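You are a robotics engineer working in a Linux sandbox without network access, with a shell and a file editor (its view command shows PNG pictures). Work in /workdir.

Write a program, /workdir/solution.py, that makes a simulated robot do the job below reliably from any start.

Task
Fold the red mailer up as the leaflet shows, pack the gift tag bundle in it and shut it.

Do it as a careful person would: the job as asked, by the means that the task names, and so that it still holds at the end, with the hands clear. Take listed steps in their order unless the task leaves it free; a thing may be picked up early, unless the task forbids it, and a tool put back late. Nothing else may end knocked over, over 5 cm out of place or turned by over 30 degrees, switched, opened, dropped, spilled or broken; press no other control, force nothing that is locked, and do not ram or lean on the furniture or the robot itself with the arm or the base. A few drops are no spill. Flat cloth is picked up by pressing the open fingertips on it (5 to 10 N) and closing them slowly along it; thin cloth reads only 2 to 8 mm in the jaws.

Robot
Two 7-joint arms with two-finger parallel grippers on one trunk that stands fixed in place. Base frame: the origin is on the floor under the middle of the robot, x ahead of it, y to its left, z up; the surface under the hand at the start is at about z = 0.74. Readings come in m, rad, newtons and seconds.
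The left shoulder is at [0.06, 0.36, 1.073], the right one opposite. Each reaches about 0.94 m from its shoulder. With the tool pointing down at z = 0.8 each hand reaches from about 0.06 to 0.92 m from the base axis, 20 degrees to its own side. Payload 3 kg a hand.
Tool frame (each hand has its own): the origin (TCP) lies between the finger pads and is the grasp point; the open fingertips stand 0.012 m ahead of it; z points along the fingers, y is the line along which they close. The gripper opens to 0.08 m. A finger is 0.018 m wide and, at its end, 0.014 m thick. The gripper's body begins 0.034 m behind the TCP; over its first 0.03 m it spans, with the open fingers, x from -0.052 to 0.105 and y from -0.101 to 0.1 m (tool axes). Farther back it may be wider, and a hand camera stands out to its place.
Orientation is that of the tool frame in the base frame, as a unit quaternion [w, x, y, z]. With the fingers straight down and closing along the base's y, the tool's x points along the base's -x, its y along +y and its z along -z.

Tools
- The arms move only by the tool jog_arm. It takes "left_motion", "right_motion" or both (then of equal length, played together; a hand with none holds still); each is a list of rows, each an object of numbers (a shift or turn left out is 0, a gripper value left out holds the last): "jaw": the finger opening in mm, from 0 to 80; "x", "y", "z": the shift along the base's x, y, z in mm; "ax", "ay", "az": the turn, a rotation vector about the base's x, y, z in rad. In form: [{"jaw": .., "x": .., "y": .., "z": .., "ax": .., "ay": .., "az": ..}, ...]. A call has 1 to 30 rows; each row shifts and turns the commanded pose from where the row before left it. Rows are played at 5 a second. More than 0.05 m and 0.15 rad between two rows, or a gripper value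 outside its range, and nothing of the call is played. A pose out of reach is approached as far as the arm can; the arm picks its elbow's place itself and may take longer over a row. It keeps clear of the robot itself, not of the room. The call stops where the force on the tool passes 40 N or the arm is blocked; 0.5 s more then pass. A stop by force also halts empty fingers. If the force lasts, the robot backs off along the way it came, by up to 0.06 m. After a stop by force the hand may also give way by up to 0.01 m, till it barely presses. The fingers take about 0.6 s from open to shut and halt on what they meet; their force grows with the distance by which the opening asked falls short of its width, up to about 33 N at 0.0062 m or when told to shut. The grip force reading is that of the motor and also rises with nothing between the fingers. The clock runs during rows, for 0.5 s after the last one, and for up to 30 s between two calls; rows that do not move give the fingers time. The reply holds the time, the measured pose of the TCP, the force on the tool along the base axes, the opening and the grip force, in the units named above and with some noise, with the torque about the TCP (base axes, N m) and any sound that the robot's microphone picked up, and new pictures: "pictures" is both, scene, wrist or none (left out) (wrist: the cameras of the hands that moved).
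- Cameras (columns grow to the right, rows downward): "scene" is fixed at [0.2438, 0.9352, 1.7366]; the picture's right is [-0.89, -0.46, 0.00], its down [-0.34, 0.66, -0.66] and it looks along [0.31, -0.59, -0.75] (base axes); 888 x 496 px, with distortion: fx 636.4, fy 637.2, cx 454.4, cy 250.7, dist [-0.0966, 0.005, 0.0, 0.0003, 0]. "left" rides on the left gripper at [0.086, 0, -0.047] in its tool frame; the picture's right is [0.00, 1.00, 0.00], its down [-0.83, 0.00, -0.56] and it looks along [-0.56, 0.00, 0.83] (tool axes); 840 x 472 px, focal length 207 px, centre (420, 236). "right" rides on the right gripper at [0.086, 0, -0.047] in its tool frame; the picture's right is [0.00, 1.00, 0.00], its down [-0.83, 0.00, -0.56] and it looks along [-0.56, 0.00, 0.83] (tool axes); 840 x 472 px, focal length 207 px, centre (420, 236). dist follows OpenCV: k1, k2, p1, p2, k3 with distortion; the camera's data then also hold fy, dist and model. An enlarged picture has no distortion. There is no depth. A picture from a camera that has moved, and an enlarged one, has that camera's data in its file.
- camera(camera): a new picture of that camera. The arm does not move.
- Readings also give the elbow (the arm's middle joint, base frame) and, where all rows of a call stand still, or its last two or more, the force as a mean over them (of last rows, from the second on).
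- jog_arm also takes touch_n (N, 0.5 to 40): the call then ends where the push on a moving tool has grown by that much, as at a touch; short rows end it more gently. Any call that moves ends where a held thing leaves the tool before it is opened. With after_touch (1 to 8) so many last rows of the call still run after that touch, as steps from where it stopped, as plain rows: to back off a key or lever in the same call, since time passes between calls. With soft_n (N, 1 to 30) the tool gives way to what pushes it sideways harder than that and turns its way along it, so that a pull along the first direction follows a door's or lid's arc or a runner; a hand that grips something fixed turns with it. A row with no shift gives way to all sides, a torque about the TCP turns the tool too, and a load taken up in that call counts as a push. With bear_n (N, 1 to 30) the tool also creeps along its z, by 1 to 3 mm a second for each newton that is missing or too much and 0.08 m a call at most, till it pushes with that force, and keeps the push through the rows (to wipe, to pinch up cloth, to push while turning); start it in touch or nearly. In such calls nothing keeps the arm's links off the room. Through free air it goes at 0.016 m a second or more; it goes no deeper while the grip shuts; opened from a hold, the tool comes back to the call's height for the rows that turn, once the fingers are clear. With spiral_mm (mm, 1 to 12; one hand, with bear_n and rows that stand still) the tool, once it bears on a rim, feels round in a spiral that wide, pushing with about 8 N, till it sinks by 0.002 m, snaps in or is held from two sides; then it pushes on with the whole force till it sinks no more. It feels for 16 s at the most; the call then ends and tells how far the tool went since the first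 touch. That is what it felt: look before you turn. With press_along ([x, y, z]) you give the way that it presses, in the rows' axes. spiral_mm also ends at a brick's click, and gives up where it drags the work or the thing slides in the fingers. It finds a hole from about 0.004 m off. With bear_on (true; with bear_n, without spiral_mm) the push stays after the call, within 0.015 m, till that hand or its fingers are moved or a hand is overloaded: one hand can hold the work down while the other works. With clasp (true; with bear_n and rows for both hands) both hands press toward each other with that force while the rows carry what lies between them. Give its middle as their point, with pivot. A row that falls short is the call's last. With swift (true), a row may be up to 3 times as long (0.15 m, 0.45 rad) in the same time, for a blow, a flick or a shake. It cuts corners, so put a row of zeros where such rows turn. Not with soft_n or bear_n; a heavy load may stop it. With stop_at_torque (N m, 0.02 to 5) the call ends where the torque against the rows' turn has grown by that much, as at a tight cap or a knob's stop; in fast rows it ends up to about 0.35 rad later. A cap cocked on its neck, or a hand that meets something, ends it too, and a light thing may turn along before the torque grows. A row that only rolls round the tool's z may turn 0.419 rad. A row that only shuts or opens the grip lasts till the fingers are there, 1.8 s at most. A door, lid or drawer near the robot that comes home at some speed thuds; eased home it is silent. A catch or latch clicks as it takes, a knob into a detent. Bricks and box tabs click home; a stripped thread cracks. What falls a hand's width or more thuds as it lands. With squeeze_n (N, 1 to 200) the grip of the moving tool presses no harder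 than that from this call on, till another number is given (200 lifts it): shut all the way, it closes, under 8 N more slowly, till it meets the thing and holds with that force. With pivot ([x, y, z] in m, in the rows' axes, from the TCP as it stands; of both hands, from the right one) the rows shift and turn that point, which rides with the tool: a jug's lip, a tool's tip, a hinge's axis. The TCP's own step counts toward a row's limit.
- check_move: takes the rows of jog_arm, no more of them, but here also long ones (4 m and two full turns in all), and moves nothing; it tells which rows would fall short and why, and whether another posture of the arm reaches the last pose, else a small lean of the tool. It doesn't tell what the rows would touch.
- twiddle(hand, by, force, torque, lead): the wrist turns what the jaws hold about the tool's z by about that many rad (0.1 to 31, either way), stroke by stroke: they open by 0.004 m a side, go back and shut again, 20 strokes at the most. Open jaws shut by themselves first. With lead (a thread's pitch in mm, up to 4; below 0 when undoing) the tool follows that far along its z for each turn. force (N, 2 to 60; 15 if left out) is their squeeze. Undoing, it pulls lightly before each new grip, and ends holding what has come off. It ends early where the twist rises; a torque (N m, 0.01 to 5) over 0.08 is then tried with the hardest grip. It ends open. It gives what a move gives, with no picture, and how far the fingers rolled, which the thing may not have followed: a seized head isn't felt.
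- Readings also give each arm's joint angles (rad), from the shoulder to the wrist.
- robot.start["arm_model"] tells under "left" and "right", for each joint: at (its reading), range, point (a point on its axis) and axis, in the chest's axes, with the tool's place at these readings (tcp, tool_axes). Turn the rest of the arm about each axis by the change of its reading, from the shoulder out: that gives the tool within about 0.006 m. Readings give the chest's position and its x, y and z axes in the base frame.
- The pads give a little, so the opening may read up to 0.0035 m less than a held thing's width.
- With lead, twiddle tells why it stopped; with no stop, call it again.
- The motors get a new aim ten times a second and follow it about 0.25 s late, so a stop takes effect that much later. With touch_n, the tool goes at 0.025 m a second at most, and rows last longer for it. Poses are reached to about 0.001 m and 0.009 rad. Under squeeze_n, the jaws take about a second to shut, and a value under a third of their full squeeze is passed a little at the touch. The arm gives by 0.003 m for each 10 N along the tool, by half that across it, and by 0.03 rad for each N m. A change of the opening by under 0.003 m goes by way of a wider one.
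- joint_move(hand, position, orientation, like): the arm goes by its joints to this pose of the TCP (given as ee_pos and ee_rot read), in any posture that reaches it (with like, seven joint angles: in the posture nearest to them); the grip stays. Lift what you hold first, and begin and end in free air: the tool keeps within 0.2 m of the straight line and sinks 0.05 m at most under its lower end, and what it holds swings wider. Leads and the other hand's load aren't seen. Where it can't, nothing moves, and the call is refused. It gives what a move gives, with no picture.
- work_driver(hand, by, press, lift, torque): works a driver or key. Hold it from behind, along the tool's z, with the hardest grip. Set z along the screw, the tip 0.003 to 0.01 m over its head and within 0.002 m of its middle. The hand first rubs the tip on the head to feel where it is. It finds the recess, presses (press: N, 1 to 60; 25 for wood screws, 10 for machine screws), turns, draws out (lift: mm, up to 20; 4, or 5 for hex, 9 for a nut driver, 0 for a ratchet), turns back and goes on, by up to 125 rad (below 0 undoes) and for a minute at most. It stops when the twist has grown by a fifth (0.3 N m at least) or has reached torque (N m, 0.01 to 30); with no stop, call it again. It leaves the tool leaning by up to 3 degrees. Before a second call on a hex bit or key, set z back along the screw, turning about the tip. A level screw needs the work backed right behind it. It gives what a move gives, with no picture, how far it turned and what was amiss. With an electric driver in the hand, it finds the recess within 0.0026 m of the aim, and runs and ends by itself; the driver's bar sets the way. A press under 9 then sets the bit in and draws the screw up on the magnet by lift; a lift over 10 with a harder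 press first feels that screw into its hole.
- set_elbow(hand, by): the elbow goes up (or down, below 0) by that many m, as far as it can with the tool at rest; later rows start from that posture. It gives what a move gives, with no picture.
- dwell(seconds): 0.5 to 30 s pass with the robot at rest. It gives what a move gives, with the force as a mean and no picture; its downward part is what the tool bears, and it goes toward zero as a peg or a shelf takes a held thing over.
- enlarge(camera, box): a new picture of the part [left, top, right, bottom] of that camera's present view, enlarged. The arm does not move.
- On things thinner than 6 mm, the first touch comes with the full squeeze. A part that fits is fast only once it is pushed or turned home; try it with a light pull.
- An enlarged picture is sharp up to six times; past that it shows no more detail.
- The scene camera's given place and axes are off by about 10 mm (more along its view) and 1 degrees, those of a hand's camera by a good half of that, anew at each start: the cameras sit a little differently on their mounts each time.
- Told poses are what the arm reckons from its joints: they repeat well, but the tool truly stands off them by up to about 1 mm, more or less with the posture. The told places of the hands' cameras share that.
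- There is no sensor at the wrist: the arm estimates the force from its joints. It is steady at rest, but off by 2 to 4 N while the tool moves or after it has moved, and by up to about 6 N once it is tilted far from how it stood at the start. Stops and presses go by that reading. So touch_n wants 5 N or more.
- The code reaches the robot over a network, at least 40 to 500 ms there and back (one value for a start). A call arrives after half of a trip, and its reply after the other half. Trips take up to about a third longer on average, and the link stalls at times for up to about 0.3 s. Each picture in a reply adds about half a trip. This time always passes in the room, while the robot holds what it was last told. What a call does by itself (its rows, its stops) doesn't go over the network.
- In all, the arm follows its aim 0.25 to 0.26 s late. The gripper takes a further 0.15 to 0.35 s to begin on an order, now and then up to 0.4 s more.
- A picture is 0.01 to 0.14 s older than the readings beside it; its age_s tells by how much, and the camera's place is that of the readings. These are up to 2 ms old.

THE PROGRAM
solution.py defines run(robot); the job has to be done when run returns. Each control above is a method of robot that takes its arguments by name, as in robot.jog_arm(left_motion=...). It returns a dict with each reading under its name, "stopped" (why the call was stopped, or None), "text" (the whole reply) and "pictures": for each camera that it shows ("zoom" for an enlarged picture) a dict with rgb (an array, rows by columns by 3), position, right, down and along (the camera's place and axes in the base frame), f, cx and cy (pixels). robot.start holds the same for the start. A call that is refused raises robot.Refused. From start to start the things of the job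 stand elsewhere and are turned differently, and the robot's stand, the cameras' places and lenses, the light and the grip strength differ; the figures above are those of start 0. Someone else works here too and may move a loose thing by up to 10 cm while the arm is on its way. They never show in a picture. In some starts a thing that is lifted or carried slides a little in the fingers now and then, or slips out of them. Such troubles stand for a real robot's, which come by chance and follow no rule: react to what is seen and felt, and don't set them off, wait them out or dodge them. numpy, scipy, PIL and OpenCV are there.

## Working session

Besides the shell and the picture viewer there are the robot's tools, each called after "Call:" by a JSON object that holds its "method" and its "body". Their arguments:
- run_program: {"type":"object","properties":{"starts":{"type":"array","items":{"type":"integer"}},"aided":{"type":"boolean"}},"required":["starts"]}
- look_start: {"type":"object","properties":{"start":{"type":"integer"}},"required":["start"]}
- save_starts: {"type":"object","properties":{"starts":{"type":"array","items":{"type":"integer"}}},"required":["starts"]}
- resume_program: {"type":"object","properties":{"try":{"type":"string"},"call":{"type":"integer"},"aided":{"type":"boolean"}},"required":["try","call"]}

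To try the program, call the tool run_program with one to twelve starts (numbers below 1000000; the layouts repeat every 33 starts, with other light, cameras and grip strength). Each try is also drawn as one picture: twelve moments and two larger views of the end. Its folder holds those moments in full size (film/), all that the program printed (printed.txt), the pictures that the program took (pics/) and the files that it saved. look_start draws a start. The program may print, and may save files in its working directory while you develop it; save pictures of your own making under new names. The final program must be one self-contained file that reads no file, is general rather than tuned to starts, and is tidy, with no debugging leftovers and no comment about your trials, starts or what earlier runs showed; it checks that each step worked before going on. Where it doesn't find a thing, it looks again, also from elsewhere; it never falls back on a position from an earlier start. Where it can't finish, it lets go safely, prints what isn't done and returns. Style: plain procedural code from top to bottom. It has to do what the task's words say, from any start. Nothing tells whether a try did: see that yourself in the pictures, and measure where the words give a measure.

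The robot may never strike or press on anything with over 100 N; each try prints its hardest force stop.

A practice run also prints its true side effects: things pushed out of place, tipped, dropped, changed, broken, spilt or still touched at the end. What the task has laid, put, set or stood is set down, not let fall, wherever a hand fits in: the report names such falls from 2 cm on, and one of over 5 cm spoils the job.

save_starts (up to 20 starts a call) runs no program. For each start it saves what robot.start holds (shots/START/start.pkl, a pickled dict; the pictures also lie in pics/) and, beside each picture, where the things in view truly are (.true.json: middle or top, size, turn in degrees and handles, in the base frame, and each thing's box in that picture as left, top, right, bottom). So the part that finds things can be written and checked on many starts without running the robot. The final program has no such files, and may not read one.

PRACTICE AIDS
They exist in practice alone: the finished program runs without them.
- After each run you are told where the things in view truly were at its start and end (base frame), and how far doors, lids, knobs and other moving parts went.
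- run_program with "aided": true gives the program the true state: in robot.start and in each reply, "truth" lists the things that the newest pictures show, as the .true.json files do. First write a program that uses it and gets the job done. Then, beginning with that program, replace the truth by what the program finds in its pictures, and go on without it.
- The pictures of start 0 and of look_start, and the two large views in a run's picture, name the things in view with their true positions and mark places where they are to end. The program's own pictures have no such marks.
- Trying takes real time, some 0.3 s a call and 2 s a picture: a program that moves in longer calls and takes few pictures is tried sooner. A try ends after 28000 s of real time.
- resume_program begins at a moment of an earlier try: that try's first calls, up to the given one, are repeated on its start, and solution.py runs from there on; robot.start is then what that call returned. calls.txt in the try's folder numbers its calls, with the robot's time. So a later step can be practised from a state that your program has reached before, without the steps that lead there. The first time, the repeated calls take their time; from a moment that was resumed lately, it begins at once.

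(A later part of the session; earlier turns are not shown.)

Call:
{"method": "run_program", "body": {"starts": [2,8,32,18,11,25,30,4], "aided": true}}

```text
start 2: the program ran to its end; ended at 765 s after 376 calls; force stops 0; side effects: none; picture: runs/055_start2/film.png
truly, at the start (base frame, m): red mailer middle [0.529, 0.229, 0.741], turned 25.0 degrees; gift tag bundle middle [0.725, 0.016, 0.751], turned -122.0 degrees; red mailer inside top [0.528, 0.232, 0.742], turned 25.0 degrees; red mailer tuck flap middle [0.432, 0.437, 0.741], turned to 0.0 degrees (shut 90.0, open 0.0); red mailer right lid wing middle [0.549, 0.412, 0.741], turned to 0.0 degrees (shut 90.0, open 0.0); red mailer lid middle [0.463, 0.37, 0.741], turned to -0.0 degrees (shut 90.0, open 0.0); red mailer left lid wing middle [0.375, 0.331, 0.741], turned to 0.0 degrees (shut 90.0, open 0.0); red mailer back wall middle [0.496, 0.3, 0.741], turned to -0.0 degrees (shut 90.0, open 0.0); red mailer right back ear middle [0.593, 0.343, 0.741], turned to 0.0 degrees (shut 90.0, open 0.0); red mailer left back ear middle [0.4, 0.253, 0.741], turned to 0.0 degrees (shut 90.0, open 0.0); red mailer right outer wall middle [0.63, 0.276, 0.741], turned to -0.0 degrees (shut 90.0, open 0.0); red mailer left front ear middle [0.465, 0.114, 0.741], turned to -0.0 degrees (shut 90.0, open 0.0); red mailer right wall top middle [0.654, 0.287, 0.741], turned to 0.0 degrees (shut 90.0, open 0.0); red mailer right inner wall middle [0.679, 0.299, 0.741], turned to 0.0 degrees (shut 90.0, open 0.0); red mailer left inner wall middle [0.38, 0.158, 0.741], turned to -0.0 degrees (shut 90.0, open 0.0); red mailer left outer wall middle [0.429, 0.181, 0.741], turned to -0.0 degrees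 (shut 90.0, open 0.0)
truly, at the end (base frame, m): red mailer middle [0.562, 0.012, 0.741], turned 0.0 degrees; gift tag bundle middle [0.563, 0.008, 0.753], turned -90.0 degrees; red mailer inside top [0.562, 0.016, 0.742], turned 0.0 degrees; reindeer hind leg middle [0.602, -0.44, 0.754], turned -90.0 degrees; reindeer foreleg middle [0.602, -0.497, 0.754], turned -90.0 degrees; ribbed rest middle [0.602, -0.525, 0.746], turned 0.0 degrees; reindeer hind leg middle [0.602, -0.554, 0.754], turned -90.0 degrees; red mailer front wall middle [0.562, -0.042, 0.766], turned to 90.0 degrees (shut 90.0, open 0.0); red mailer tuck flap middle [0.562, -0.04, 0.765], turned to 87.6 degrees (shut 90.0, open 0.0); red mailer left front ear middle [0.478, -0.019, 0.764], turned to 89.5 degrees (shut 90.0, open 0.0); red mailer left wall top middle [0.478, 0.012, 0.791], turned to 89.4 degrees (shut 90.0, open 0.0); reindeer foreleg middle [0.602, -0.611, 0.754], turned -90.0 degrees; red mailer lid middle [0.562, 0.012, 0.789], turned to 91.8 degrees (shut 90.0, open 0.0); red mailer left lid wing middle [0.484, 0.011, 0.77], turned to 90.5 degrees (shut 90.0, open 0.0); red mailer left inner wall middle [0.481, 0.012, 0.767], turned to 89.8 degrees (shut 90.0, open 0.0); red mailer left outer wall middle [0.476, 0.012, 0.766], turned to 89.5 degrees (shut 90.0, open 0.0)
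truly, parts that move: red mailer tuck flap turns from 90 (shut) to 0 (open) degrees: 0 at the start, -1.4 to 115.3 on the way, 87.6 at the end; red mailer right lid wing turns from 90 (shut) to 0 (open) degrees: 0 at the start, -1 to 172 on the way, 90.6 at the end; red mailer lid turns from 90 (shut) to 0 (open) degrees: -0 at the start, -28.9 to 91.8 on the way, 91.8 at the end; red mailer left lid wing turns from 90 (shut) to 0 (open) degrees: 0 at the start, 0 to 172 on the way, 90.5 at the end; red mailer back wall turns from 90 (shut) to 0 (open) degrees: -0 at the start, -0.1 to 152.7 on the way, 90.5 at the end; red mailer right back ear turns from 90 (shut) to 0 (open) degrees: 0 at the start, -10.2 to 150.3 on the way, 89.5 at the end; red mailer left back ear turns from 90 (shut) to 0 (open) degrees: 0 at the start, -27.5 to 149.2 on the way, 89.5 at the end; red mailer right outer wall turns from 90 (shut) to 0 (open) degrees: -0 at the start, -0.1 to 90.5 on the way, 89.5 at the end
The mailer is folded, packed and shut.

start 8: the program ran to its end; ended at 512 s after 232 calls; force stops 2, the hardest at 42 N; side effects: none; picture: runs/055_start8/film.png
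truly, at the start (base frame, m): red mailer middle [0.62, -0.023, 0.741], turned -125.0 degrees; gift tag bundle middle [0.721, -0.182, 0.753], turned 35.0 degrees; red mailer inside top [0.623, -0.025, 0.742], turned -125.0 degrees; red mailer left front ear middle [0.617, 0.109, 0.741], turned to -0.0 degrees (shut 90.0, open 0.0); red mailer left inner wall middle [0.714, 0.113, 0.741], turned to -0.0 degrees (shut 90.0, open 0.0); red mailer left wall top middle [0.698, 0.091, 0.741], turned to -0.0 degrees (shut 90.0, open 0.0); red mailer left outer wall middle [0.683, 0.069, 0.741], turned to -0.0 degrees (shut 90.0, open 0.0); red mailer front wall middle [0.555, 0.022, 0.741], turned to -0.0 degrees (shut 90.0, open 0.0); red mailer left back ear middle [0.744, 0.021, 0.741], turned to 0.0 degrees (shut 90.0, open 0.0); reindeer hind leg middle [0.702, -0.653, 0.754], turned -90.0 degrees; reindeer foreleg middle [0.702, -0.711, 0.754], turned -90.0 degrees; reindeer foreleg middle [0.702, -0.597, 0.754], turned -90.0 degrees; ribbed rest middle [0.702, -0.625, 0.746], turned 0.0 degrees; red mailer back wall middle [0.684, -0.067, 0.741], turned to -0.0 degrees (shut 90.0, open 0.0); reindeer hind leg middle [0.702, -0.539, 0.754], turned -90.0 degrees
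truly, at the end (base frame, m): red mailer middle [0.651, 0.014, 0.741], turned -86.0 degrees; gift tag bundle middle [0.552, -0.27, 0.751], turned -1.0 degrees; red mailer inside top [0.655, 0.014, 0.742], turned -86.0 degrees; red mailer right inner wall middle [0.663, -0.151, 0.741], turned to -0.0 degrees (shut 90.0, open 0.0); red mailer right lid wing middle [0.713, -0.078, 0.845], turned to -1.0 degrees (shut 90.0, open 0.0); red mailer right front ear middle [0.626, -0.075, 0.765], turned to 80.6 degrees (shut 90.0, open 0.0); red mailer right wall top middle [0.661, -0.124, 0.741], turned to 0.0 degrees (shut 90.0, open 0.0); red mailer left inner wall middle [0.644, 0.118, 0.8], turned to 6.9 degrees (shut 90.0, open 0.0); red mailer left wall top middle [0.643, 0.134, 0.778], turned to 74.9 degrees (shut 90.0, open 0.0); red mailer left lid wing middle [0.7, 0.113, 0.845], turned to -0.0 degrees (shut 90.0, open 0.0); red mailer right outer wall middle [0.659, -0.097, 0.741], turned to 0.3 degrees (shut 90.0, open 0.0); reindeer hind leg middle [0.702, -0.539, 0.754], turned -90.0 degrees; red mailer right back ear middle [0.689, -0.073, 0.765], turned to 74.4 degrees (shut 90.0, open 0.0); red mailer tuck flap middle [0.706, 0.017, 0.918], turned to 1.2 degrees (shut 90.0, open 0.0); red mailer left outer wall middle [0.644, 0.117, 0.759], turned to 44.9 degrees (shut 90.0, open 0.0); red mailer left front ear middle [0.615, 0.096, 0.765], turned to 88.1 degrees (shut 90.0, open 0.0)
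truly, parts that move: red mailer left front ear turns from 90 (shut) to 0 (open) degrees: -0 at the start, -70.7 to 163.8 on the way, 88.1 at the end; red mailer left inner wall turns from 90 (shut) to 0 (open) degrees: -0 at the start, -30.7 to 108.3 on the way, 6.9 at the end; red mailer left wall top turns from 90 (shut) to 0 (open) degrees: -0 at the start, -0 to 141.7 on the way, 74.9 at the end; red mailer left outer wall turns from 90 (shut) to 0 (open) degrees: -0 at the start, -0 to 90.4 on the way, 44.9 at the end; red mailer front wall turns from 90 (shut) to 0 (open) degrees: -0 at the start, -0.2 to 160.9 on the way, 89.4 at the end; red mailer left back ear turns from 90 (shut) to 0 (open) degrees: 0 at the start, -27.5 to 150.6 on the way, 84.9 at the end; red mailer back wall turns from 90 (shut) to 0 (open) degrees: -0 at the start, -0.1 to 152.6 on the way, 88.1 at the end; red mailer right front ear turns from 90 (shut) to 0 (open) degrees: -0 at the start, -69.3 to 159.2 on the way, 80.6 at the end
Not done: folding, packing, shutting (a side wall is not locked).

start 32: the program ran to its end; ended at 657 s after 245 calls; force stops 0; side effects: none; picture: runs/055_start32/film.png
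truly, at the start (base frame, m): red mailer middle [0.707, 0.117, 0.741], turned 25.0 degrees; gift tag bundle middle [0.839, -0.082, 0.751], turned 45.0 degrees; red mailer inside top [0.706, 0.121, 0.742], turned 25.0 degrees; red mailer left lid wing middle [0.554, 0.22, 0.741], turned to 0.0 degrees (shut 90.0, open 0.0); red mailer tuck flap middle [0.61, 0.326, 0.741], turned to -0.0 degrees (shut 90.0, open 0.0); red mailer left back ear middle [0.578, 0.142, 0.741], turned to 0.0 degrees (shut 90.0, open 0.0); red mailer lid middle [0.642, 0.258, 0.741], turned to -0.0 degrees (shut 90.0, open 0.0); red mailer back wall middle [0.674, 0.188, 0.741], turned to -0.0 degrees (shut 90.0, open 0.0); red mailer left front ear middle [0.643, 0.002, 0.741], turned to -0.0 degrees (shut 90.0, open 0.0); red mailer left inner wall middle [0.558, 0.047, 0.741], turned to -0.0 degrees (shut 90.0, open 0.0); red mailer left wall top middle [0.582, 0.059, 0.741], turned to -0.0 degrees (shut 90.0, open 0.0); red mailer left outer wall middle [0.607, 0.07, 0.741], turned to -0.0 degrees (shut 90.0, open 0.0); red mailer right lid wing middle [0.728, 0.301, 0.741], turned to 0.0 degrees (shut 90.0, open 0.0); reindeer hind leg middle [0.752, -0.49, 0.754], turned -90.0 degrees
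truly, at the end (base frame, m): red mailer middle [0.66, 0.019, 0.741], turned -89.0 degrees; gift tag bundle middle [0.609, -0.245, 0.751], turned 0.0 degrees; red mailer inside top [0.664, 0.019, 0.742], turned -89.0 degrees; red mailer right inner wall middle [0.664, -0.146, 0.741], turned to 0.0 degrees (shut 90.0, open 0.0); red mailer right lid wing middle [0.721, -0.075, 0.84], turned to -0.4 degrees (shut 90.0, open 0.0); red mailer right wall top middle [0.663, -0.119, 0.741], turned to 0.3 degrees (shut 90.0, open 0.0); red mailer right front ear middle [0.631, -0.069, 0.764], turned to 79.1 degrees (shut 90.0, open 0.0); red mailer left inner wall middle [0.657, 0.124, 0.806], turned to 25.9 degrees (shut 90.0, open 0.0); red mailer left wall top middle [0.657, 0.137, 0.782], turned to 43.7 degrees (shut 90.0, open 0.0); red mailer right outer wall middle [0.662, -0.092, 0.741], turned to 0.2 degrees (shut 90.0, open 0.0); red mailer left lid wing middle [0.717, 0.116, 0.84], turned to -1.4 degrees (shut 90.0, open 0.0); reindeer hind leg middle [0.752, -0.49, 0.754], turned -90.0 degrees; red mailer tuck flap middle [0.699, 0.02, 0.909], turned to 0.0 degrees (shut 90.0, open 0.0); red mailer right back ear middle [0.704, -0.068, 0.771], turned to 77.2 degrees (shut 90.0, open 0.0); red mailer left front ear middle [0.628, 0.103, 0.764], turned to 87.3 degrees (shut 90.0, open 0.0); red mailer left outer wall middle [0.658, 0.121, 0.76], turned to 50.3 degrees (shut 90.0, open 0.0)
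truly, parts that move: red mailer left lid wing turns from 90 (shut) to 0 (open) degrees: 0 at the start, -1.4 to 0.2 on the way, -1.4 at the end; red mailer tuck flap turns from 90 (shut) to 0 (open) degrees: -0 at the start, -1 to 5.3 on the way, 0 at the end; red mailer left back ear turns from 90 (shut) to 0 (open) degrees: 0 at the start, -24.9 to 147.8 on the way, 76.2 at the end; red mailer lid turns from 90 (shut) to 0 (open) degrees: -0 at the start, -30.3 to 76 on the way, 38.2 at the end; red mailer back wall turns from 90 (shut) to 0 (open) degrees: -0 at the start, -0.3 to 151.3 on the way, 67.2 at the end; red mailer left front ear turns from 90 (shut) to 0 (open) degrees: -0 at the start, -71.6 to 162.5 on the way, 87.3 at the end; red mailer left inner wall turns from 90 (shut) to 0 (open) degrees: -0 at the start, -1 to 55.6 on the way, 25.9 at the end; red mailer left wall top turns from 90 (shut) to 0 (open) degrees: -0 at the start, -2.3 to 79.6 on the way, 43.7 at the end
Not done: folding, packing, shutting (a side wall is not locked).

start 18: the program ran to its end; ended at 833 s after 371 calls; force stops 3, the hardest at 48 N; side effects: none; picture: runs/055_start18/film.png
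truly, at the start (base frame, m): red mailer middle [0.67, 0.179, 0.741], turned -34.0 degrees; gift tag bundle middle [0.847, -0.064, 0.751], turned -34.0 degrees; red mailer inside top [0.672, 0.183, 0.742], turned -34.0 degrees; red mailer left back ear middle [0.625, 0.303, 0.741], turned to 0.0 degrees (shut 90.0, open 0.0); red mailer left lid wing middle [0.68, 0.364, 0.741], turned to 0.0 degrees (shut 90.0, open 0.0); red mailer left inner wall middle [0.533, 0.272, 0.741], turned to 0.0 degrees (shut 90.0, open 0.0); red mailer left wall top middle [0.556, 0.257, 0.741], turned to 0.0 degrees (shut 90.0, open 0.0); red mailer left outer wall middle [0.578, 0.242, 0.741], turned to -0.0 degrees (shut 90.0, open 0.0); red mailer back wall middle [0.714, 0.244, 0.741], turned to -0.0 degrees (shut 90.0, open 0.0); red mailer lid middle [0.758, 0.308, 0.741], turned to -0.0 degrees (shut 90.0, open 0.0); red mailer left front ear middle [0.538, 0.176, 0.741], turned to -0.0 degrees (shut 90.0, open 0.0); red mailer tuck flap middle [0.8, 0.369, 0.741], turned to -0.0 degrees (shut 90.0, open 0.0); red mailer right front ear middle [0.715, 0.056, 0.741], turned to -0.0 degrees (shut 90.0, open 0.0); red mailer front wall middle [0.626, 0.115, 0.741], turned to 0.0 degrees (shut 90.0, open 0.0); red mailer right lid wing middle [0.838, 0.256, 0.741], turned to 0.0 degrees (shut 90.0, open 0.0); red mailer right back ear middle [0.801, 0.183, 0.741], turned to 0.0 degrees (shut 90.0, open 0.0)
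truly, at the end (base frame, m): red mailer middle [0.702, 0.06, 0.741], turned -50.0 degrees; gift tag bundle middle [0.7, 0.05, 0.753], turned 43.0 degrees; red mailer inside top [0.705, 0.063, 0.742], turned -50.0 degrees; red mailer left lid wing middle [0.668, 0.132, 0.839], turned to 92.8 degrees (shut 90.0, open 0.0); reindeer hind leg middle [0.702, -0.49, 0.754], turned -90.0 degrees; red mailer left wall top middle [0.648, 0.124, 0.791], turned to 87.7 degrees (shut 90.0, open 0.0); red mailer left back ear middle [0.671, 0.143, 0.764], turned to 89.5 degrees (shut 90.0, open 0.0); red mailer left outer wall middle [0.646, 0.126, 0.766], turned to 89.5 degrees (shut 90.0, open 0.0); reindeer foreleg middle [0.702, -0.547, 0.754], turned -90.0 degrees; red mailer left inner wall middle [0.65, 0.122, 0.767], turned to 91.5 degrees (shut 90.0, open 0.0); red mailer left front ear middle [0.625, 0.105, 0.764], turned to 89.5 degrees (shut 90.0, open 0.0); red mailer tuck flap middle [0.705, 0.062, 0.896], turned to 65.3 degrees (shut 90.0, open 0.0); ribbed rest middle [0.702, -0.575, 0.746], turned 0.0 degrees; red mailer lid middle [0.732, 0.085, 0.842], turned to 14.7 degrees (shut 90.0, open 0.0); reindeer hind leg middle [0.702, -0.604, 0.754], turned -90.0 degrees
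truly, parts that move: red mailer left back ear turns from 90 (shut) to 0 (open) degrees: 0 at the start, -28.2 to 151.6 on the way, 89.5 at the end; red mailer left lid wing turns from 90 (shut) to 0 (open) degrees: 0 at the start, 0 to 172 on the way, 92.8 at the end; red mailer left inner wall turns from 90 (shut) to 0 (open) degrees: 0 at the start, 0 to 106.9 on the way, 91.5 at the end; red mailer left wall top turns from 90 (shut) to 0 (open) degrees: 0 at the start, 0 to 97.9 on the way, 87.7 at the end; red mailer left outer wall turns from 90 (shut) to 0 (open) degrees: -0 at the start, -0.1 to 90.5 on the way, 89.5 at the end; red mailer back wall turns from 90 (shut) to 0 (open) degrees: -0 at the start, -0 to 153.1 on the way, 90.6 at the end; red mailer lid turns from 90 (shut) to 0 (open) degrees: -0 at the start, -31.9 to 31.1 on the way, 14.7 at the end; red mailer left front ear turns from 90 (shut) to 0 (open) degrees: -0 at the start, -71.6 to 160.2 on the way, 89.5 at the end
Not done: shutting (the mailer could not be shifted).

start 11: the program ran to its end; ended at 645 s after 274 calls; force stops 2, the hardest at 41 N; side effects: none; picture: runs/055_start11/film.png
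truly, at the start (base frame, m): red mailer middle [0.525, -0.088, 0.741], turned -20.0 degrees; gift tag bundle middle [0.628, -0.337, 0.751], turned -155.0 degrees; red mailer inside top [0.526, -0.084, 0.742], turned -20.0 degrees; red mailer left back ear middle [0.451, 0.021, 0.741], turned to 0.0 degrees (shut 90.0, open 0.0); red mailer left lid wing middle [0.489, 0.093, 0.741], turned to 0.0 degrees (shut 90.0, open 0.0); red mailer back wall middle [0.552, -0.014, 0.741], turned to -0.0 degrees (shut 90.0, open 0.0); red mailer lid middle [0.579, 0.058, 0.741], turned to -0.0 degrees (shut 90.0, open 0.0); red mailer left outer wall middle [0.42, -0.049, 0.741], turned to -0.0 degrees (shut 90.0, open 0.0); red mailer left wall top middle [0.395, -0.04, 0.741], turned to -0.0 degrees (shut 90.0, open 0.0); red mailer left inner wall middle [0.37, -0.031, 0.741], turned to -0.0 degrees (shut 90.0, open 0.0); red mailer tuck flap middle [0.605, 0.128, 0.741], turned to -0.0 degrees (shut 90.0, open 0.0); red mailer left front ear middle [0.398, -0.123, 0.741], turned to -0.0 degrees (shut 90.0, open 0.0); red mailer right lid wing middle [0.669, 0.027, 0.741], turned to 0.0 degrees (shut 90.0, open 0.0); red mailer right back ear middle [0.651, -0.053, 0.741], turned to 0.0 degrees (shut 90.0, open 0.0); red mailer right front ear middle [0.598, -0.197, 0.741], turned to -0.0 degrees (shut 90.0, open 0.0); red mailer front wall middle [0.497, -0.161, 0.741], turned to 0.0 degrees (shut 90.0, open 0.0)
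truly, at the end (base frame, m): red mailer middle [0.655, 0.032, 0.741], turned -87.0 degrees; gift tag bundle middle [0.453, -0.247, 0.751], turned 179.0 degrees; red mailer inside top [0.659, 0.032, 0.742], turned -87.0 degrees; red mailer right inner wall middle [0.663, -0.133, 0.741], turned to -0.2 degrees (shut 90.0, open 0.0); red mailer left inner wall middle [0.65, 0.134, 0.803], turned to 60.7 degrees (shut 90.0, open 0.0); red mailer left wall top middle [0.649, 0.15, 0.782], turned to 19.7 degrees (shut 90.0, open 0.0); red mailer right wall top middle [0.662, -0.106, 0.741], turned to -0.2 degrees (shut 90.0, open 0.0); red mailer right front ear middle [0.629, -0.056, 0.765], turned to 81.5 degrees (shut 90.0, open 0.0); lamp post middle [0.517, 0.705, 0.778], turned -90.0 degrees; brush tree middle [0.612, 0.685, 0.78], turned -90.0 degrees; red mailer left outer wall middle [0.65, 0.134, 0.761], turned to 51.3 degrees (shut 90.0, open 0.0); red mailer left front ear middle [0.62, 0.115, 0.765], turned to 87.0 degrees (shut 90.0, open 0.0); red mailer right outer wall middle [0.661, -0.079, 0.741], turned to 0.3 degrees (shut 90.0, open 0.0); red mailer left lid wing middle [0.756, 0.133, 0.831], turned to 0.3 degrees (shut 90.0, open 0.0); red mailer right back ear middle [0.704, -0.056, 0.772], turned to 72.3 degrees (shut 90.0, open 0.0); red mailer right lid wing middle [0.766, -0.058, 0.831], turned to 0.1 degrees (shut 90.0, open 0.0)
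truly, parts that move: red mailer left back ear turns from 90 (shut) to 0 (open) degrees: 0 at the start, 0 to 137.5 on the way, 69.4 at the end; red mailer left lid wing turns from 90 (shut) to 0 (open) degrees: 0 at the start, 0 to 0.4 on the way, 0.3 at the end; red mailer back wall turns from 90 (shut) to 0 (open) degrees: -0 at the start, -0.1 to 121.9 on the way, 62.1 at the end; red mailer lid turns from 90 (shut) to 0 (open) degrees: -0 at the start, -16.7 to 7.6 on the way, -4.4 at the end; red mailer left outer wall turns from 90 (shut) to 0 (open) degrees: -0 at the start, -0 to 91.4 on the way, 51.3 at the end; red mailer left wall top turns from 90 (shut) to 0 (open) degrees: -0 at the start, -0.1 to 24 on the way, 19.7 at the end; red mailer left inner wall turns from 90 (shut) to 0 (open) degrees: -0 at the start, -0.1 to 107.6 on the way, 60.7 at the end; red mailer tuck flap turns from 90 (shut) to 0 (open) degrees: -0 at the start, -3.2 to 1.3 on the way, -1.1 at the end
Not done: folding, packing, shutting (a side wall is not locked).

start 25: the program ran to its end; ended at 243 s after 119 calls; force stops 1, the hardest at 40 N; side effects: none; picture: runs/055_start25/film.png
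truly, at the start (base frame, m): red mailer middle [0.552, 0.117, 0.741], turned 114.0 degrees; gift tag bundle middle [0.713, -0.109, 0.751], turned 83.0 degrees; red mailer inside top [0.549, 0.115, 0.742], turned 114.0 degrees; red mailer right front ear middle [0.579, 0.246, 0.741], turned to -0.0 degrees (shut 90.0, open 0.0); red mailer right wall top middle [0.495, 0.243, 0.741], turned to 0.0 degrees (shut 90.0, open 0.0); red mailer right inner wall middle [0.484, 0.267, 0.741], turned to 0.0 degrees (shut 90.0, open 0.0); red mailer left lid wing middle [0.448, -0.036, 0.741], turned to 0.0 degrees (shut 90.0, open 0.0); red mailer right outer wall middle [0.507, 0.218, 0.741], turned to -0.0 degrees (shut 90.0, open 0.0); red mailer left back ear middle [0.526, -0.012, 0.741], turned to 0.0 degrees (shut 90.0, open 0.0); red mailer left inner wall middle [0.621, -0.034, 0.741], turned to 0.0 degrees (shut 90.0, open 0.0); red mailer front wall middle [0.624, 0.149, 0.741], turned to 0.0 degrees (shut 90.0, open 0.0); red mailer right back ear middle [0.438, 0.182, 0.741], turned to 0.0 degrees (shut 90.0, open 0.0); red mailer left wall top middle [0.61, -0.009, 0.741], turned to 0.0 degrees (shut 90.0, open 0.0); red mailer left outer wall middle [0.598, 0.016, 0.741], turned to -0.0 degrees (shut 90.0, open 0.0); red mailer lid middle [0.41, 0.052, 0.741], turned to -0.0 degrees (shut 90.0, open 0.0); red mailer back wall middle [0.481, 0.084, 0.741], turned to -0.0 degrees (shut 90.0, open 0.0)
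truly, at the end (base frame, m): red mailer middle [0.45, 0.203, 0.741], turned 25.0 degrees; gift tag bundle middle [0.407, -0.245, 0.75], turned 1.0 degrees; red mailer inside top [0.448, 0.206, 0.742], turned 25.0 degrees; red mailer tuck flap middle [0.381, 0.351, 0.858], turned to -38.2 degrees (shut 90.0, open 0.0); red mailer right lid wing middle [0.485, 0.355, 0.801], turned to 0.2 degrees (shut 90.0, open 0.0); red mailer lid middle [0.398, 0.314, 0.8], turned to 54.5 degrees (shut 90.0, open 0.0); red mailer front wall middle [0.473, 0.154, 0.766], turned to 89.3 degrees (shut 90.0, open 0.0); red mailer left front ear middle [0.384, 0.099, 0.764], turned to -31.8 degrees (shut 90.0, open 0.0); red mailer right back ear middle [0.514, 0.317, 0.746], turned to 1.1 degrees (shut 90.0, open 0.0); red mailer back wall middle [0.417, 0.273, 0.746], turned to 12.1 degrees (shut 90.0, open 0.0); red mailer left outer wall middle [0.349, 0.156, 0.741], turned to -0.1 degrees (shut 90.0, open 0.0); red mailer left lid wing middle [0.311, 0.274, 0.801], turned to 0.3 degrees (shut 90.0, open 0.0); red mailer right front ear middle [0.571, 0.186, 0.764], turned to -31.8 degrees (shut 90.0, open 0.0); red mailer left wall top middle [0.325, 0.144, 0.741], turned to 0.1 degrees (shut 90.0, open 0.0); red mailer right wall top middle [0.575, 0.261, 0.741], turned to -0.4 degrees (shut 90.0, open 0.0); red mailer right outer wall middle [0.551, 0.249, 0.741], turned to 0.2 degrees (shut 90.0, open 0.0)
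truly, parts that move: red mailer right front ear turns from 90 (shut) to 0 (open) degrees: -0 at the start, -69.2 to -0 on the way, -31.8 at the end; red mailer right wall top turns from 90 (shut) to 0 (open) degrees: 0 at the start, -0.5 to 0.4 on the way, -0.4 at the end; red mailer right inner wall turns from 90 (shut) to 0 (open) degrees: 0 at the start, 0 to 0.1 on the way, 0 at the end; red mailer left lid wing turns from 90 (shut) to 0 (open) degrees: 0 at the start, 0 to 0.3 on the way, 0.3 at the end; red mailer right outer wall turns from 90 (shut) to 0 (open) degrees: -0 at the start, -0 to 0.6 on the way, 0.2 at the end; red mailer left back ear turns from 90 (shut) to 0 (open) degrees: 0 at the start, 0 to 0.4 on the way, 0.4 at the end; red mailer left inner wall turns from 90 (shut) to 0 (open) degrees: 0 at the start, -0.1 to 0.3 on the way, -0 at the end; red mailer front wall turns from 90 (shut) to 0 (open) degrees: 0 at the start, -0.7 to 160.8 on the way, 89.3 at the end
Not done: folding, packing, shutting (an arm was blocked).

start 30: the program ran to its end; ended at 662 s after 296 calls; force stops 0; side effects: none; picture: runs/055_start30/film.png
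truly, at the start (base frame, m): red mailer middle [0.633, 0.128, 0.741], turned -161.0 degrees; gift tag bundle middle [0.681, -0.209, 0.751], turned -147.0 degrees; red mailer inside top [0.634, 0.125, 0.742], turned -161.0 degrees; red mailer front wall middle [0.607, 0.202, 0.741], turned to 0.0 degrees (shut 90.0, open 0.0); red mailer left front ear middle [0.708, 0.237, 0.741], turned to -0.0 degrees (shut 90.0, open 0.0); red mailer right lid wing middle [0.595, -0.052, 0.741], turned to 0.0 degrees (shut 90.0, open 0.0); red mailer right front ear middle [0.507, 0.165, 0.741], turned to -0.0 degrees (shut 90.0, open 0.0); red mailer left outer wall middle [0.738, 0.165, 0.741], turned to -0.0 degrees (shut 90.0, open 0.0); red mailer tuck flap middle [0.709, -0.089, 0.741], turned to -0.0 degrees (shut 90.0, open 0.0); red mailer left wall top middle [0.763, 0.175, 0.741], turned to 0.0 degrees (shut 90.0, open 0.0); red mailer left inner wall middle [0.789, 0.184, 0.741], turned to 0.0 degrees (shut 90.0, open 0.0); red mailer right outer wall middle [0.528, 0.091, 0.741], turned to -0.0 degrees (shut 90.0, open 0.0); red mailer lid middle [0.685, -0.018, 0.741], turned to -0.0 degrees (shut 90.0, open 0.0); red mailer right back ear middle [0.558, 0.02, 0.741], turned to 0.0 degrees (shut 90.0, open 0.0); red mailer right wall top middle [0.503, 0.082, 0.741], turned to 0.0 degrees (shut 90.0, open 0.0); red mailer back wall middle [0.659, 0.054, 0.741], turned to -0.0 degrees (shut 90.0, open 0.0)
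truly, at the end (base frame, m): red mailer middle [0.562, 0.014, 0.741], turned 0.0 degrees; gift tag bundle middle [0.562, 0.01, 0.753], turned -91.0 degrees; red mailer inside top [0.562, 0.018, 0.742], turned 0.0 degrees; reindeer hind leg middle [0.602, -0.54, 0.754], turned -90.0 degrees; red mailer front wall middle [0.562, -0.04, 0.766], turned to 89.4 degrees (shut 90.0, open 0.0); red mailer tuck flap middle [0.562, -0.038, 0.765], turned to 88.2 degrees (shut 90.0, open 0.0); reindeer foreleg middle [0.602, -0.597, 0.754], turned -90.0 degrees; red mailer left front ear middle [0.479, -0.017, 0.765], turned to 89.5 degrees (shut 90.0, open 0.0); red mailer left wall top middle [0.479, 0.014, 0.791], turned to 87.1 degrees (shut 90.0, open 0.0); red mailer lid middle [0.562, 0.014, 0.789], turned to 91.3 degrees (shut 90.0, open 0.0); red mailer left lid wing middle [0.485, 0.013, 0.77], turned to 89.7 degrees (shut 90.0, open 0.0); red mailer left inner wall middle [0.481, 0.014, 0.767], turned to 92.1 degrees (shut 90.0, open 0.0); red mailer left outer wall middle [0.476, 0.014, 0.766], turned to 89.5 degrees (shut 90.0, open 0.0); ribbed rest middle [0.602, -0.625, 0.746], turned 0.0 degrees; red mailer right front ear middle [0.646, -0.017, 0.765], turned to 89.5 degrees (shut 90.0, open 0.0); red mailer back wall middle [0.562, 0.067, 0.766], turned to 91.0 degrees (shut 90.0, open 0.0)
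truly, parts that move: red mailer front wall turns from 90 (shut) to 0 (open) degrees: 0 at the start, -0.1 to 160.9 on the way, 89.4 at the end; red mailer left front ear turns from 90 (shut) to 0 (open) degrees: -0 at the start, -71.4 to 159 on the way, 89.5 at the end; red mailer right lid wing turns from 90 (shut) to 0 (open) degrees: 0 at the start, 0 to 172 on the way, 91.5 at the end; red mailer right front ear turns from 90 (shut) to 0 (open) degrees: -0 at the start, -71.4 to 159.8 on the way, 89.5 at the end; red mailer left outer wall turns from 90 (shut) to 0 (open) degrees: -0 at the start, -0 to 90.5 on the way, 89.5 at the end; red mailer tuck flap turns from 90 (shut) to 0 (open) degrees: -0 at the start, -0.9 to 114.8 on the way, 88.2 at the end; red mailer left wall top turns from 90 (shut) to 0 (open) degrees: 0 at the start, 0 to 88.8 on the way, 87.1 at the end; red mailer left inner wall turns from 90 (shut) to 0 (open) degrees: 0 at the start, 0 to 108.3 on the way, 92.1 at the end
The mailer is folded, packed and shut.

start 4: the program ran to its end; ended at 478 s after 202 calls; force stops 0; side effects: none; picture: runs/055_start4/film.png
truly, at the start (base frame, m): red mailer middle [0.604, 0.182, 0.741], turned -116.0 degrees; gift tag bundle middle [0.683, -0.028, 0.752], turned -109.0 degrees; red mailer inside top [0.608, 0.18, 0.742], turned -116.0 degrees; red mailer right inner wall middle [0.532, 0.034, 0.741], turned to 0.0 degrees (shut 90.0, open 0.0); red mailer left front ear middle [0.582, 0.312, 0.741], turned to -0.0 degrees (shut 90.0, open 0.0); red mailer right back ear middle [0.626, 0.053, 0.741], turned to 0.0 degrees (shut 90.0, open 0.0); red mailer right wall top middle [0.543, 0.058, 0.741], turned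 to 0.0 degrees (shut 90.0, open 0.0); red mailer right lid wing middle [0.704, 0.026, 0.741], turned to -0.0 degrees (shut 90.0, open 0.0); red mailer left outer wall middle [0.653, 0.282, 0.741], turned to -0.0 degrees (shut 90.0, open 0.0); red mailer left wall top middle [0.665, 0.306, 0.741], turned to 0.0 degrees (shut 90.0, open 0.0); red mailer front wall middle [0.534, 0.217, 0.741], turned to -0.0 degrees (shut 90.0, open 0.0); red mailer left inner wall middle [0.677, 0.33, 0.741], turned to 0.0 degrees (shut 90.0, open 0.0); red mailer right outer wall middle [0.555, 0.082, 0.741], turned to 0.0 degrees (shut 90.0, open 0.0); red mailer left back ear middle [0.72, 0.244, 0.741], turned to 0.0 degrees (shut 90.0, open 0.0); reindeer hind leg middle [0.602, -0.439, 0.754], turned -90.0 degrees; red mailer back wall middle [0.675, 0.147, 0.741], turned to -0.0 degrees (shut 90.0, open 0.0)
truly, at the end (base frame, m): red mailer middle [0.651, 0.044, 0.741], turned -84.0 degrees; gift tag bundle middle [0.454, -0.246, 0.75], turned 180.0 degrees; red mailer inside top [0.654, 0.044, 0.742], turned -84.0 degrees; reindeer hind leg middle [0.602, -0.439, 0.754], turned -90.0 degrees; reindeer foreleg middle [0.602, -0.497, 0.754], turned -90.0 degrees; red mailer left inner wall middle [0.633, 0.203, 0.769], turned to 1.1 degrees (shut 90.0, open 0.0); ribbed rest middle [0.602, -0.525, 0.746], turned 0.0 degrees; reindeer hind leg middle [0.602, -0.553, 0.754], turned -90.0 degrees; red mailer left wall top middle [0.636, 0.178, 0.759], turned to 1.1 degrees (shut 90.0, open 0.0); red mailer right inner wall middle [0.669, -0.121, 0.741], turned to -0.2 degrees (shut 90.0, open 0.0); red mailer left lid wing middle [0.727, 0.149, 0.839], turned to -0.2 degrees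 (shut 90.0, open 0.0); red mailer left front ear middle [0.611, 0.126, 0.764], turned to 82.6 degrees (shut 90.0, open 0.0); red mailer left outer wall middle [0.638, 0.152, 0.75], turned to 20.0 degrees (shut 90.0, open 0.0); red mailer right wall top middle [0.666, -0.094, 0.741], turned to 0.4 degrees (shut 90.0, open 0.0); red mailer right front ear middle [0.63, -0.045, 0.765], turned to 83.4 degrees (shut 90.0, open 0.0); red mailer left back ear middle [0.677, 0.136, 0.769], turned to 76.5 degrees (shut 90.0, open 0.0)
truly, parts that move: red mailer right inner wall turns from 90 (shut) to 0 (open) degrees: 0 at the start, -0.3 to 0.3 on the way, -0.2 at the end; red mailer left front ear turns from 90 (shut) to 0 (open) degrees: -0 at the start, -71 to 156.6 on the way, 82.6 at the end; red mailer right back ear turns from 90 (shut) to 0 (open) degrees: 0 at the start, -11.1 to 147.6 on the way, 75.1 at the end; red mailer right wall top turns from 90 (shut) to 0 (open) degrees: 0 at the start, 0 to 1 on the way, 0.4 at the end; red mailer right lid wing turns from 90 (shut) to 0 (open) degrees: -0 at the start, -0 to 0.2 on the way, 0.2 at the end; red mailer left outer wall turns from 90 (shut) to 0 (open) degrees: -0 at the start, -0.1 to 42.4 on the way, 20 at the end; red mailer left wall top turns from 90 (shut) to 0 (open) degrees: 0 at the start, 0 to 1.4 on the way, 1.1 at the end; red mailer front wall turns from 90 (shut) to 0 (open) degrees: -0 at the start, -0 to 161 on the way, 89.8 at the end
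Not done: folding, packing, shutting (a side wall is not locked).
```

```bash
cd /workdir; for s in 2 8 32; do echo "=== $s"; grep '^\*' runs/055_start$s/log.txt | cut -c1-230; done
```

```text
=== 2
* survey edge 396.9 mount [1.3 4.0 -1.4 0.5 -0.1 -0.3] #9 t=12 [528.8 228.5 25.1] sh1.00 err[0.4 0.3 -0.1]  | 
* bundle #11 [728.3 15.8 59.0] true [725 16 751 58]
* bundle #19 [686.7 -7.2 58.7] true [684 -7 751 58]
* bundle #21 [686.4 -5.4 58.2] true [684 -7 751 58]
* bundle #35 [458.0 -245.0 0.0] true [456 -247 750 0]
* seen #38 t=60 [529.4 228.7 25.1] sh0.99 err[-0.2 0.5 -0.1]  | 
* seen #57 t=90 [547.9 167.3 -2.4] sh0.99 err[-0.9 -0.3 0.4]  | lwat=-2
* seen #74 t=118 [552.7 151.5 -21.9] sh1.00 err[0.1 0.5 -0.1]  | 
* seen #99 t=157 [462.7 138.0 -87.2] sh0.96 err[1.0 0.2 0.2]  | 
* seen #112 t=196 [463.1 138.4 -87.2] sh0.90 err[0.5 0.8 0.2] front=91 | fwa=90 lfe=-33
* seen #122 t=225 [494.4 173.1 24.8] sh0.83 err[0.5 -0.3 0.2] front=90 | 
* seen #141 t=278 [500.0 165.6 26.0] sh0.72 err[-0.7 -1.5 0.0] front=89 back=90 lid=-16 flap=2 | bwa=86 l=-10 lbe=-10 rbe=-10 tf=-1
* seen #151 t=306 [637.4 17.2 -90.2] sh0.72 err[1.2 0.6 0.2] front=90 back=86 lid=-15 flap=3 | lfe=-33 rbe=-10 rfe=-33
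* seen #166 t=346 [636.6 17.4 -90.1] sh0.72 err[1.4 0.4 0.1] front=91 back=84 lid=-16 flap=4 fe+=70 be+=77 | lfe=-33 rbe=76 rfe=82
* seen #181 t=383 [635.6 17.0 -90.2] sh0.80 err[1.0 0.4 0.2] front=91 back=84 lid=-14 flap=3 fe+=71 be+=76 fe-=70 be-=73 | lfe=78 rbe=76 rfe=82
*  > heard: click, click
* seen #216 t=453 [634.0 21.3 -90.1] sh0.79 err[1.3 -0.0 0.1] back=86 lid=-6 flap=7 fe+=71 be+=77 | lfe=90 lwat=89 rbe=76 rfe=82 rlwi=-1
*  > heard: click, click
* seen #244 t=512 [635.0 21.8 -90.0] sh0.87 err[-0.2 0.0 0.0] back=86 lid=-5 flap=2 | lfe=90 lwat=90 rbe=89 rfe=90 riwa=91 rlwi=-1 rowa=90 rwat=90
* bundle #246 [458.0 -246.0 0.0] true [456 -247 750 0]
* bundle #248 None true [456 -247 750 0]
* BLOCKED move_bundle
* bundle #256 [459.0 -246.0 0.0] true [456 -247 750 0]
* seen #259 t=534 [634.7 21.7 -90.1] sh0.86 err[-0.3 0.3 0.1] back=85 lid=-5 flap=3 | lfe=90 lwat=90 rbe=89 rfe=90 riwa=91 rlwi=-1 rowa=90 rwat=90
* bundle #261 None true [456 -247 750 0]
* BLOCKED move_bundle
* bundle #269 [458.0 -246.0 0.0] true [456 -247 750 0]
* seen #272 t=554 [634.7 22.0 -90.1] sh0.83 err[0.0 0.3 0.1] back=85 lid=-5 flap=3 | lfe=90 lwat=90 rbe=89 rfe=90 riwa=91 rlwi=-1 rowa=90 rwat=90
* bundle #274 None true [456 -247 750 0]
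* BLOCKED move_bundle
* bundle #282 [458.0 -247.0 0.0] true [456 -247 750 0]
* seen #285 t=574 [635.1 21.9 -90.1] sh0.88 err[-0.1 -0.1 0.1] back=86 lid=-5 flap=3 | lfe=90 lwat=90 rbe=89 rfe=90 riwa=91 rlwi=-1 rowa=90 rwat=90
* bundle #287 [459.0 -247.0 0.0] true [456 -247 750 0]
* bundle #302 [635.0 22.0 0.0] true [633 22 753 0]
* seen #305 t=607 [635.1 22.1 -90.0] sh0.85 err[-0.9 -0.1 0.0] back=86 lid=-5 flap=3 | lfe=90 lwat=90 rbe=89 rfe=90 riwa=91 rlwi=-1 rowa=90 rwat=90
* seen #324 t=647 [636.4 22.2 -90.0] sh0.96 err[-0.8 -0.4 -0.0] back=88 lid=0 flap=-5 | lfe=90 lwat=90 rbe=89 rfe=90 riwa=91 rlwi=97 rowa=90 rwat=89
* seen #343 t=687 [646.0 21.7 -90.1] sh0.94 err[-0.3 -1.0 0.1] back=88 lid=-0 flap=-3 | lfe=90 llwi=98 lwat=89 rbe=89 rfe=90 riwa=90 rlwi=91 rowa=89 rwat=89
* seen #353 t=714 [561.2 15.4 0.2] sh0.92 err[0.8 -2.4 -0.2] back=89 lid=-1 flap=-4 | fwa=91 lfe=90 liwa=90 llwi=90 lowa=89 lwat=89
* seen #376 t=765 [561.2 12.1 0.0] sh0.99 err[0.8 -0.1 -0.0] back=90 lid=90 flap=90 | fwa=90 l=92 lfe=90 liwa=90 llwi=90 lowa=90 lwat=89 tf=88
=== 8
* survey edge 493.3 mount [2.7 2.8 2.3 0.1 -0.0 0.3] #9 t=15 [618.3 -23.5 -123.8] sh0.94 err[-1.4 1.1 -1.2]  | 
* bundle #11 [720.8 -183.8 33.7] true [721 -182 753 35]
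* bundle #13 [722.9 -180.2 35.5] true [721 -182 753 35]
* bundle #27 [551.0 -270.0 0.0] true [552 -270 751 -1]
* seen #30 t=45 [618.5 -23.3 -123.8] sh1.00 err[-1.1 1.1 -1.2]  | 
* seen #53 t=82 [556.1 86.2 -88.0] sh0.99 err[-0.7 1.9 -1.0]  | rfe=1
* seen #66 t=120 [555.9 86.4 -87.8] sh0.89 err[-1.6 2.2 -1.2] front=91 | fwa=90 lfe=-34 rfe=-34
* seen #76 t=148 [592.4 112.0 25.5] sh0.87 err[1.9 0.2 -0.5] front=90 | lfe=-34
* seen #95 t=201 [598.3 103.7 27.9] sh0.75 err[0.8 -0.0 -0.9] front=90 back=87 lid=-12 flap=1 | bwa=86 l=-10 lbe=-10 lfe=-34 rbe=-10 tf=-1
* seen #105 t=227 [652.2 14.7 -89.2] sh0.70 err[-0.2 1.8 -0.8] front=90 back=86 lid=-15 flap=5 | fwa=89 lfe=-34 rbe=-10 rfe=-34
* seen #120 t=265 [650.7 13.9 -88.7] sh0.78 err[-1.0 2.3 -0.3] front=91 back=83 lid=-13 flap=4 fe+=71 be+=71 | fwa=90 lfe=-34 rbe=75 rfe=81
* seen #135 t=306 [649.1 14.4 -87.9] sh0.84 err[-1.6 1.9 -1.1] front=91 back=83 lid=-12 flap=4 fe+=71 be+=73 be-=73 | lbe=77 lfe=82 rbe=75 rfe=81
* seen #150 t=346 [647.7 15.5 -86.8] sh0.86 err[-0.4 2.3 -1.2] front=92 back=80 lid=-12 flap=4 fe+=71 be+=75 be-=84 fe-=70 | lbe=79 lfe=88 rbe=75 rfe=81
* seen #191 t=424 [647.7 17.8 -86.0] sh0.89 err[-1.1 1.4 -1.0] front=92 back=87 lid=-1 flap=4 fe+=72 be+=74 be-=79 fe-=71 o-=90 r-=90 i-=90 | lbe=89 lfe=89 liwa=96 lowa=89 lwat=77 rbe=74 rfe=81 rlwi=-1
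* STOPPED stopped in row 2 (left hand): the force on the tool passed its limit at 40 N (the readings [0.42 0.67 -0.22 1.51 1.00 0.99 -1.82] [0.74 0.71 -0.30 1.92 1.31 0.73 -2.22]
* BLOCKED close_side
* seen #206 t=455 [648.0 18.3 -85.5] sh0.93 err[-0.5 2.1 -0.5] front=92 back=85 lid=-1 flap=5 fe+=72 be+=71 be-=79 fe-=71 o-=44 r-=80 i-=29 | lbe=82 lfe=88 liwa=58 lowa=51 lwat=56 rbe=74 rfe=81 rlwi=-1
* STOPPED stopped in row 3 (left hand): the force on the tool passed its limit at 42 N (the readings [0.71 0.69 -0.28 1.87 0.26 0.63 0.36] [0.76 0.72 -0.34 1.92 1.34 0.75 -2.24]
* BLOCKED close_side
* seen #228 t=505 [649.7 13.9 -85.3] sh0.84 err[0.0 1.3 -0.7] front=92 back=89 lid=-0 flap=4 fe+=72 be+=70 be-=79 fe-=71 o-=48 r-=52 i-=46 | lfe=88 liwa=7 lowa=45 lwat=75 rbe=74 rfe=81 rlwi=-1 tf=1
=== 32
* survey edge 547.0 mount [3.0 -2.0 1.5 -0.0 -0.3 -0.3] #9 t=16 [707.4 116.2 25.3] sh1.00 err[-0.0 0.9 -0.3]  | 
* bundle #11 [840.0 -83.0 45.0] true [839 -82 751 45]
* bundle #19 [739.2 -119.7 49.9] true [737 -118 751 50]
* bundle #21 [737.0 -118.8 50.2] true [737 -118 751 50]
* bundle #35 [609.0 -245.0 0.0] true [609 -245 751 0]
* seen #38 t=81 [707.3 115.8 25.2] sh1.00 err[0.2 1.2 -0.2]  | 
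* seen #56 t=120 [682.1 76.3 -7.1] sh1.00 err[-0.4 1.7 0.1]  | liwa=-1 lwat=-2
* seen #76 t=162 [666.9 50.6 -58.7] sh1.00 err[-1.2 0.9 -0.3]  | 
* seen #95 t=201 [607.6 59.6 -88.2] sh0.98 err[-1.4 0.4 -0.8]  | rfe=1
* seen #108 t=245 [608.2 60.2 -88.0] sh0.89 err[-0.8 -0.2 0.0] front=92 | fwa=91 lfe=-36 rfe=-36
* seen #118 t=278 [644.2 77.5 25.4] sh0.88 err[1.3 1.0 -0.4] front=89 | lfe=-36
* seen #137 t=345 [649.8 68.3 26.7] sh0.74 err[0.9 1.5 -0.7] front=92 back=87 lid=-13 flap=2 | bwa=86 l=-11 lbe=-9 lfe=-36 rbe=-9 tf=-1
* seen #147 t=376 [665.7 13.7 -90.0] sh0.73 err[-1.3 0.3 0.0] front=87 back=85 lid=-16 flap=4 | lfe=-36 rbe=-9 rfe=-36
* seen #162 t=421 [663.4 13.8 -89.6] sh0.76 err[-1.2 0.6 -0.4] front=91 back=84 lid=-16 flap=4 fe+=70 be+=70 | lfe=-36 rbe=78 rfe=82
* seen #177 t=466 [662.5 14.4 -89.4] sh0.82 err[-0.6 0.5 -0.6] front=91 back=83 lid=-16 flap=5 fe+=71 be+=70 fe-=71 be-=70 | lfe=84 rbe=78 rfe=82
*  > left hand out of reach, approached as far as the arm can: row 26 (row 26: the arm would meet the other arm; short by 0.004 m and 0
* BLOCKED close_side
* seen #201 t=535 [661.5 17.6 -89.4] sh0.85 err[-1.4 0.5 -0.6] front=91 back=85 lid=-6 flap=4 fe+=71 be+=57 fe-=71 be-=71 o-=53 | lfe=87 liwa=15 lowa=50 lwat=41 rbe=77 rfe=79 rlwi=-1
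*  > left hand out of reach, approached as far as the arm can: row 23 (row 23: the arm would meet the other arm; short by 0.003 m and 0
* BLOCKED close_side
* seen #221 t=592 [660.7 18.0 -88.7] sh0.76 err[-1.0 0.4 -0.3] front=92 back=88 lid=-1 flap=4 fe+=72 be+=55 fe-=71 be-=71 o-=47 r-=34 i-=29 | lfe=87 liwa=15 llwi=-1 lowa=50 lwat=44 rbe=77 rfe=79 rlwi=-1
*  > left hand out of reach, approached as far as the arm can: row 23 (row 23: the arm would meet the other arm; short by 0.002 m and 0
* BLOCKED close_side
* seen #241 t=649 [659.8 32.2 -88.8] sh0.79 err[13.2 -0.1 -0.2] front=92 back=71 lid=32 flap=5 fe+=72 be+=48 fe-=71 be-=71 o-=46 r-=7 i-=81 | lfe=87 liwa=26 llwi=-1 lowa=50 lwat=44 rbe=77 rfe=79
```

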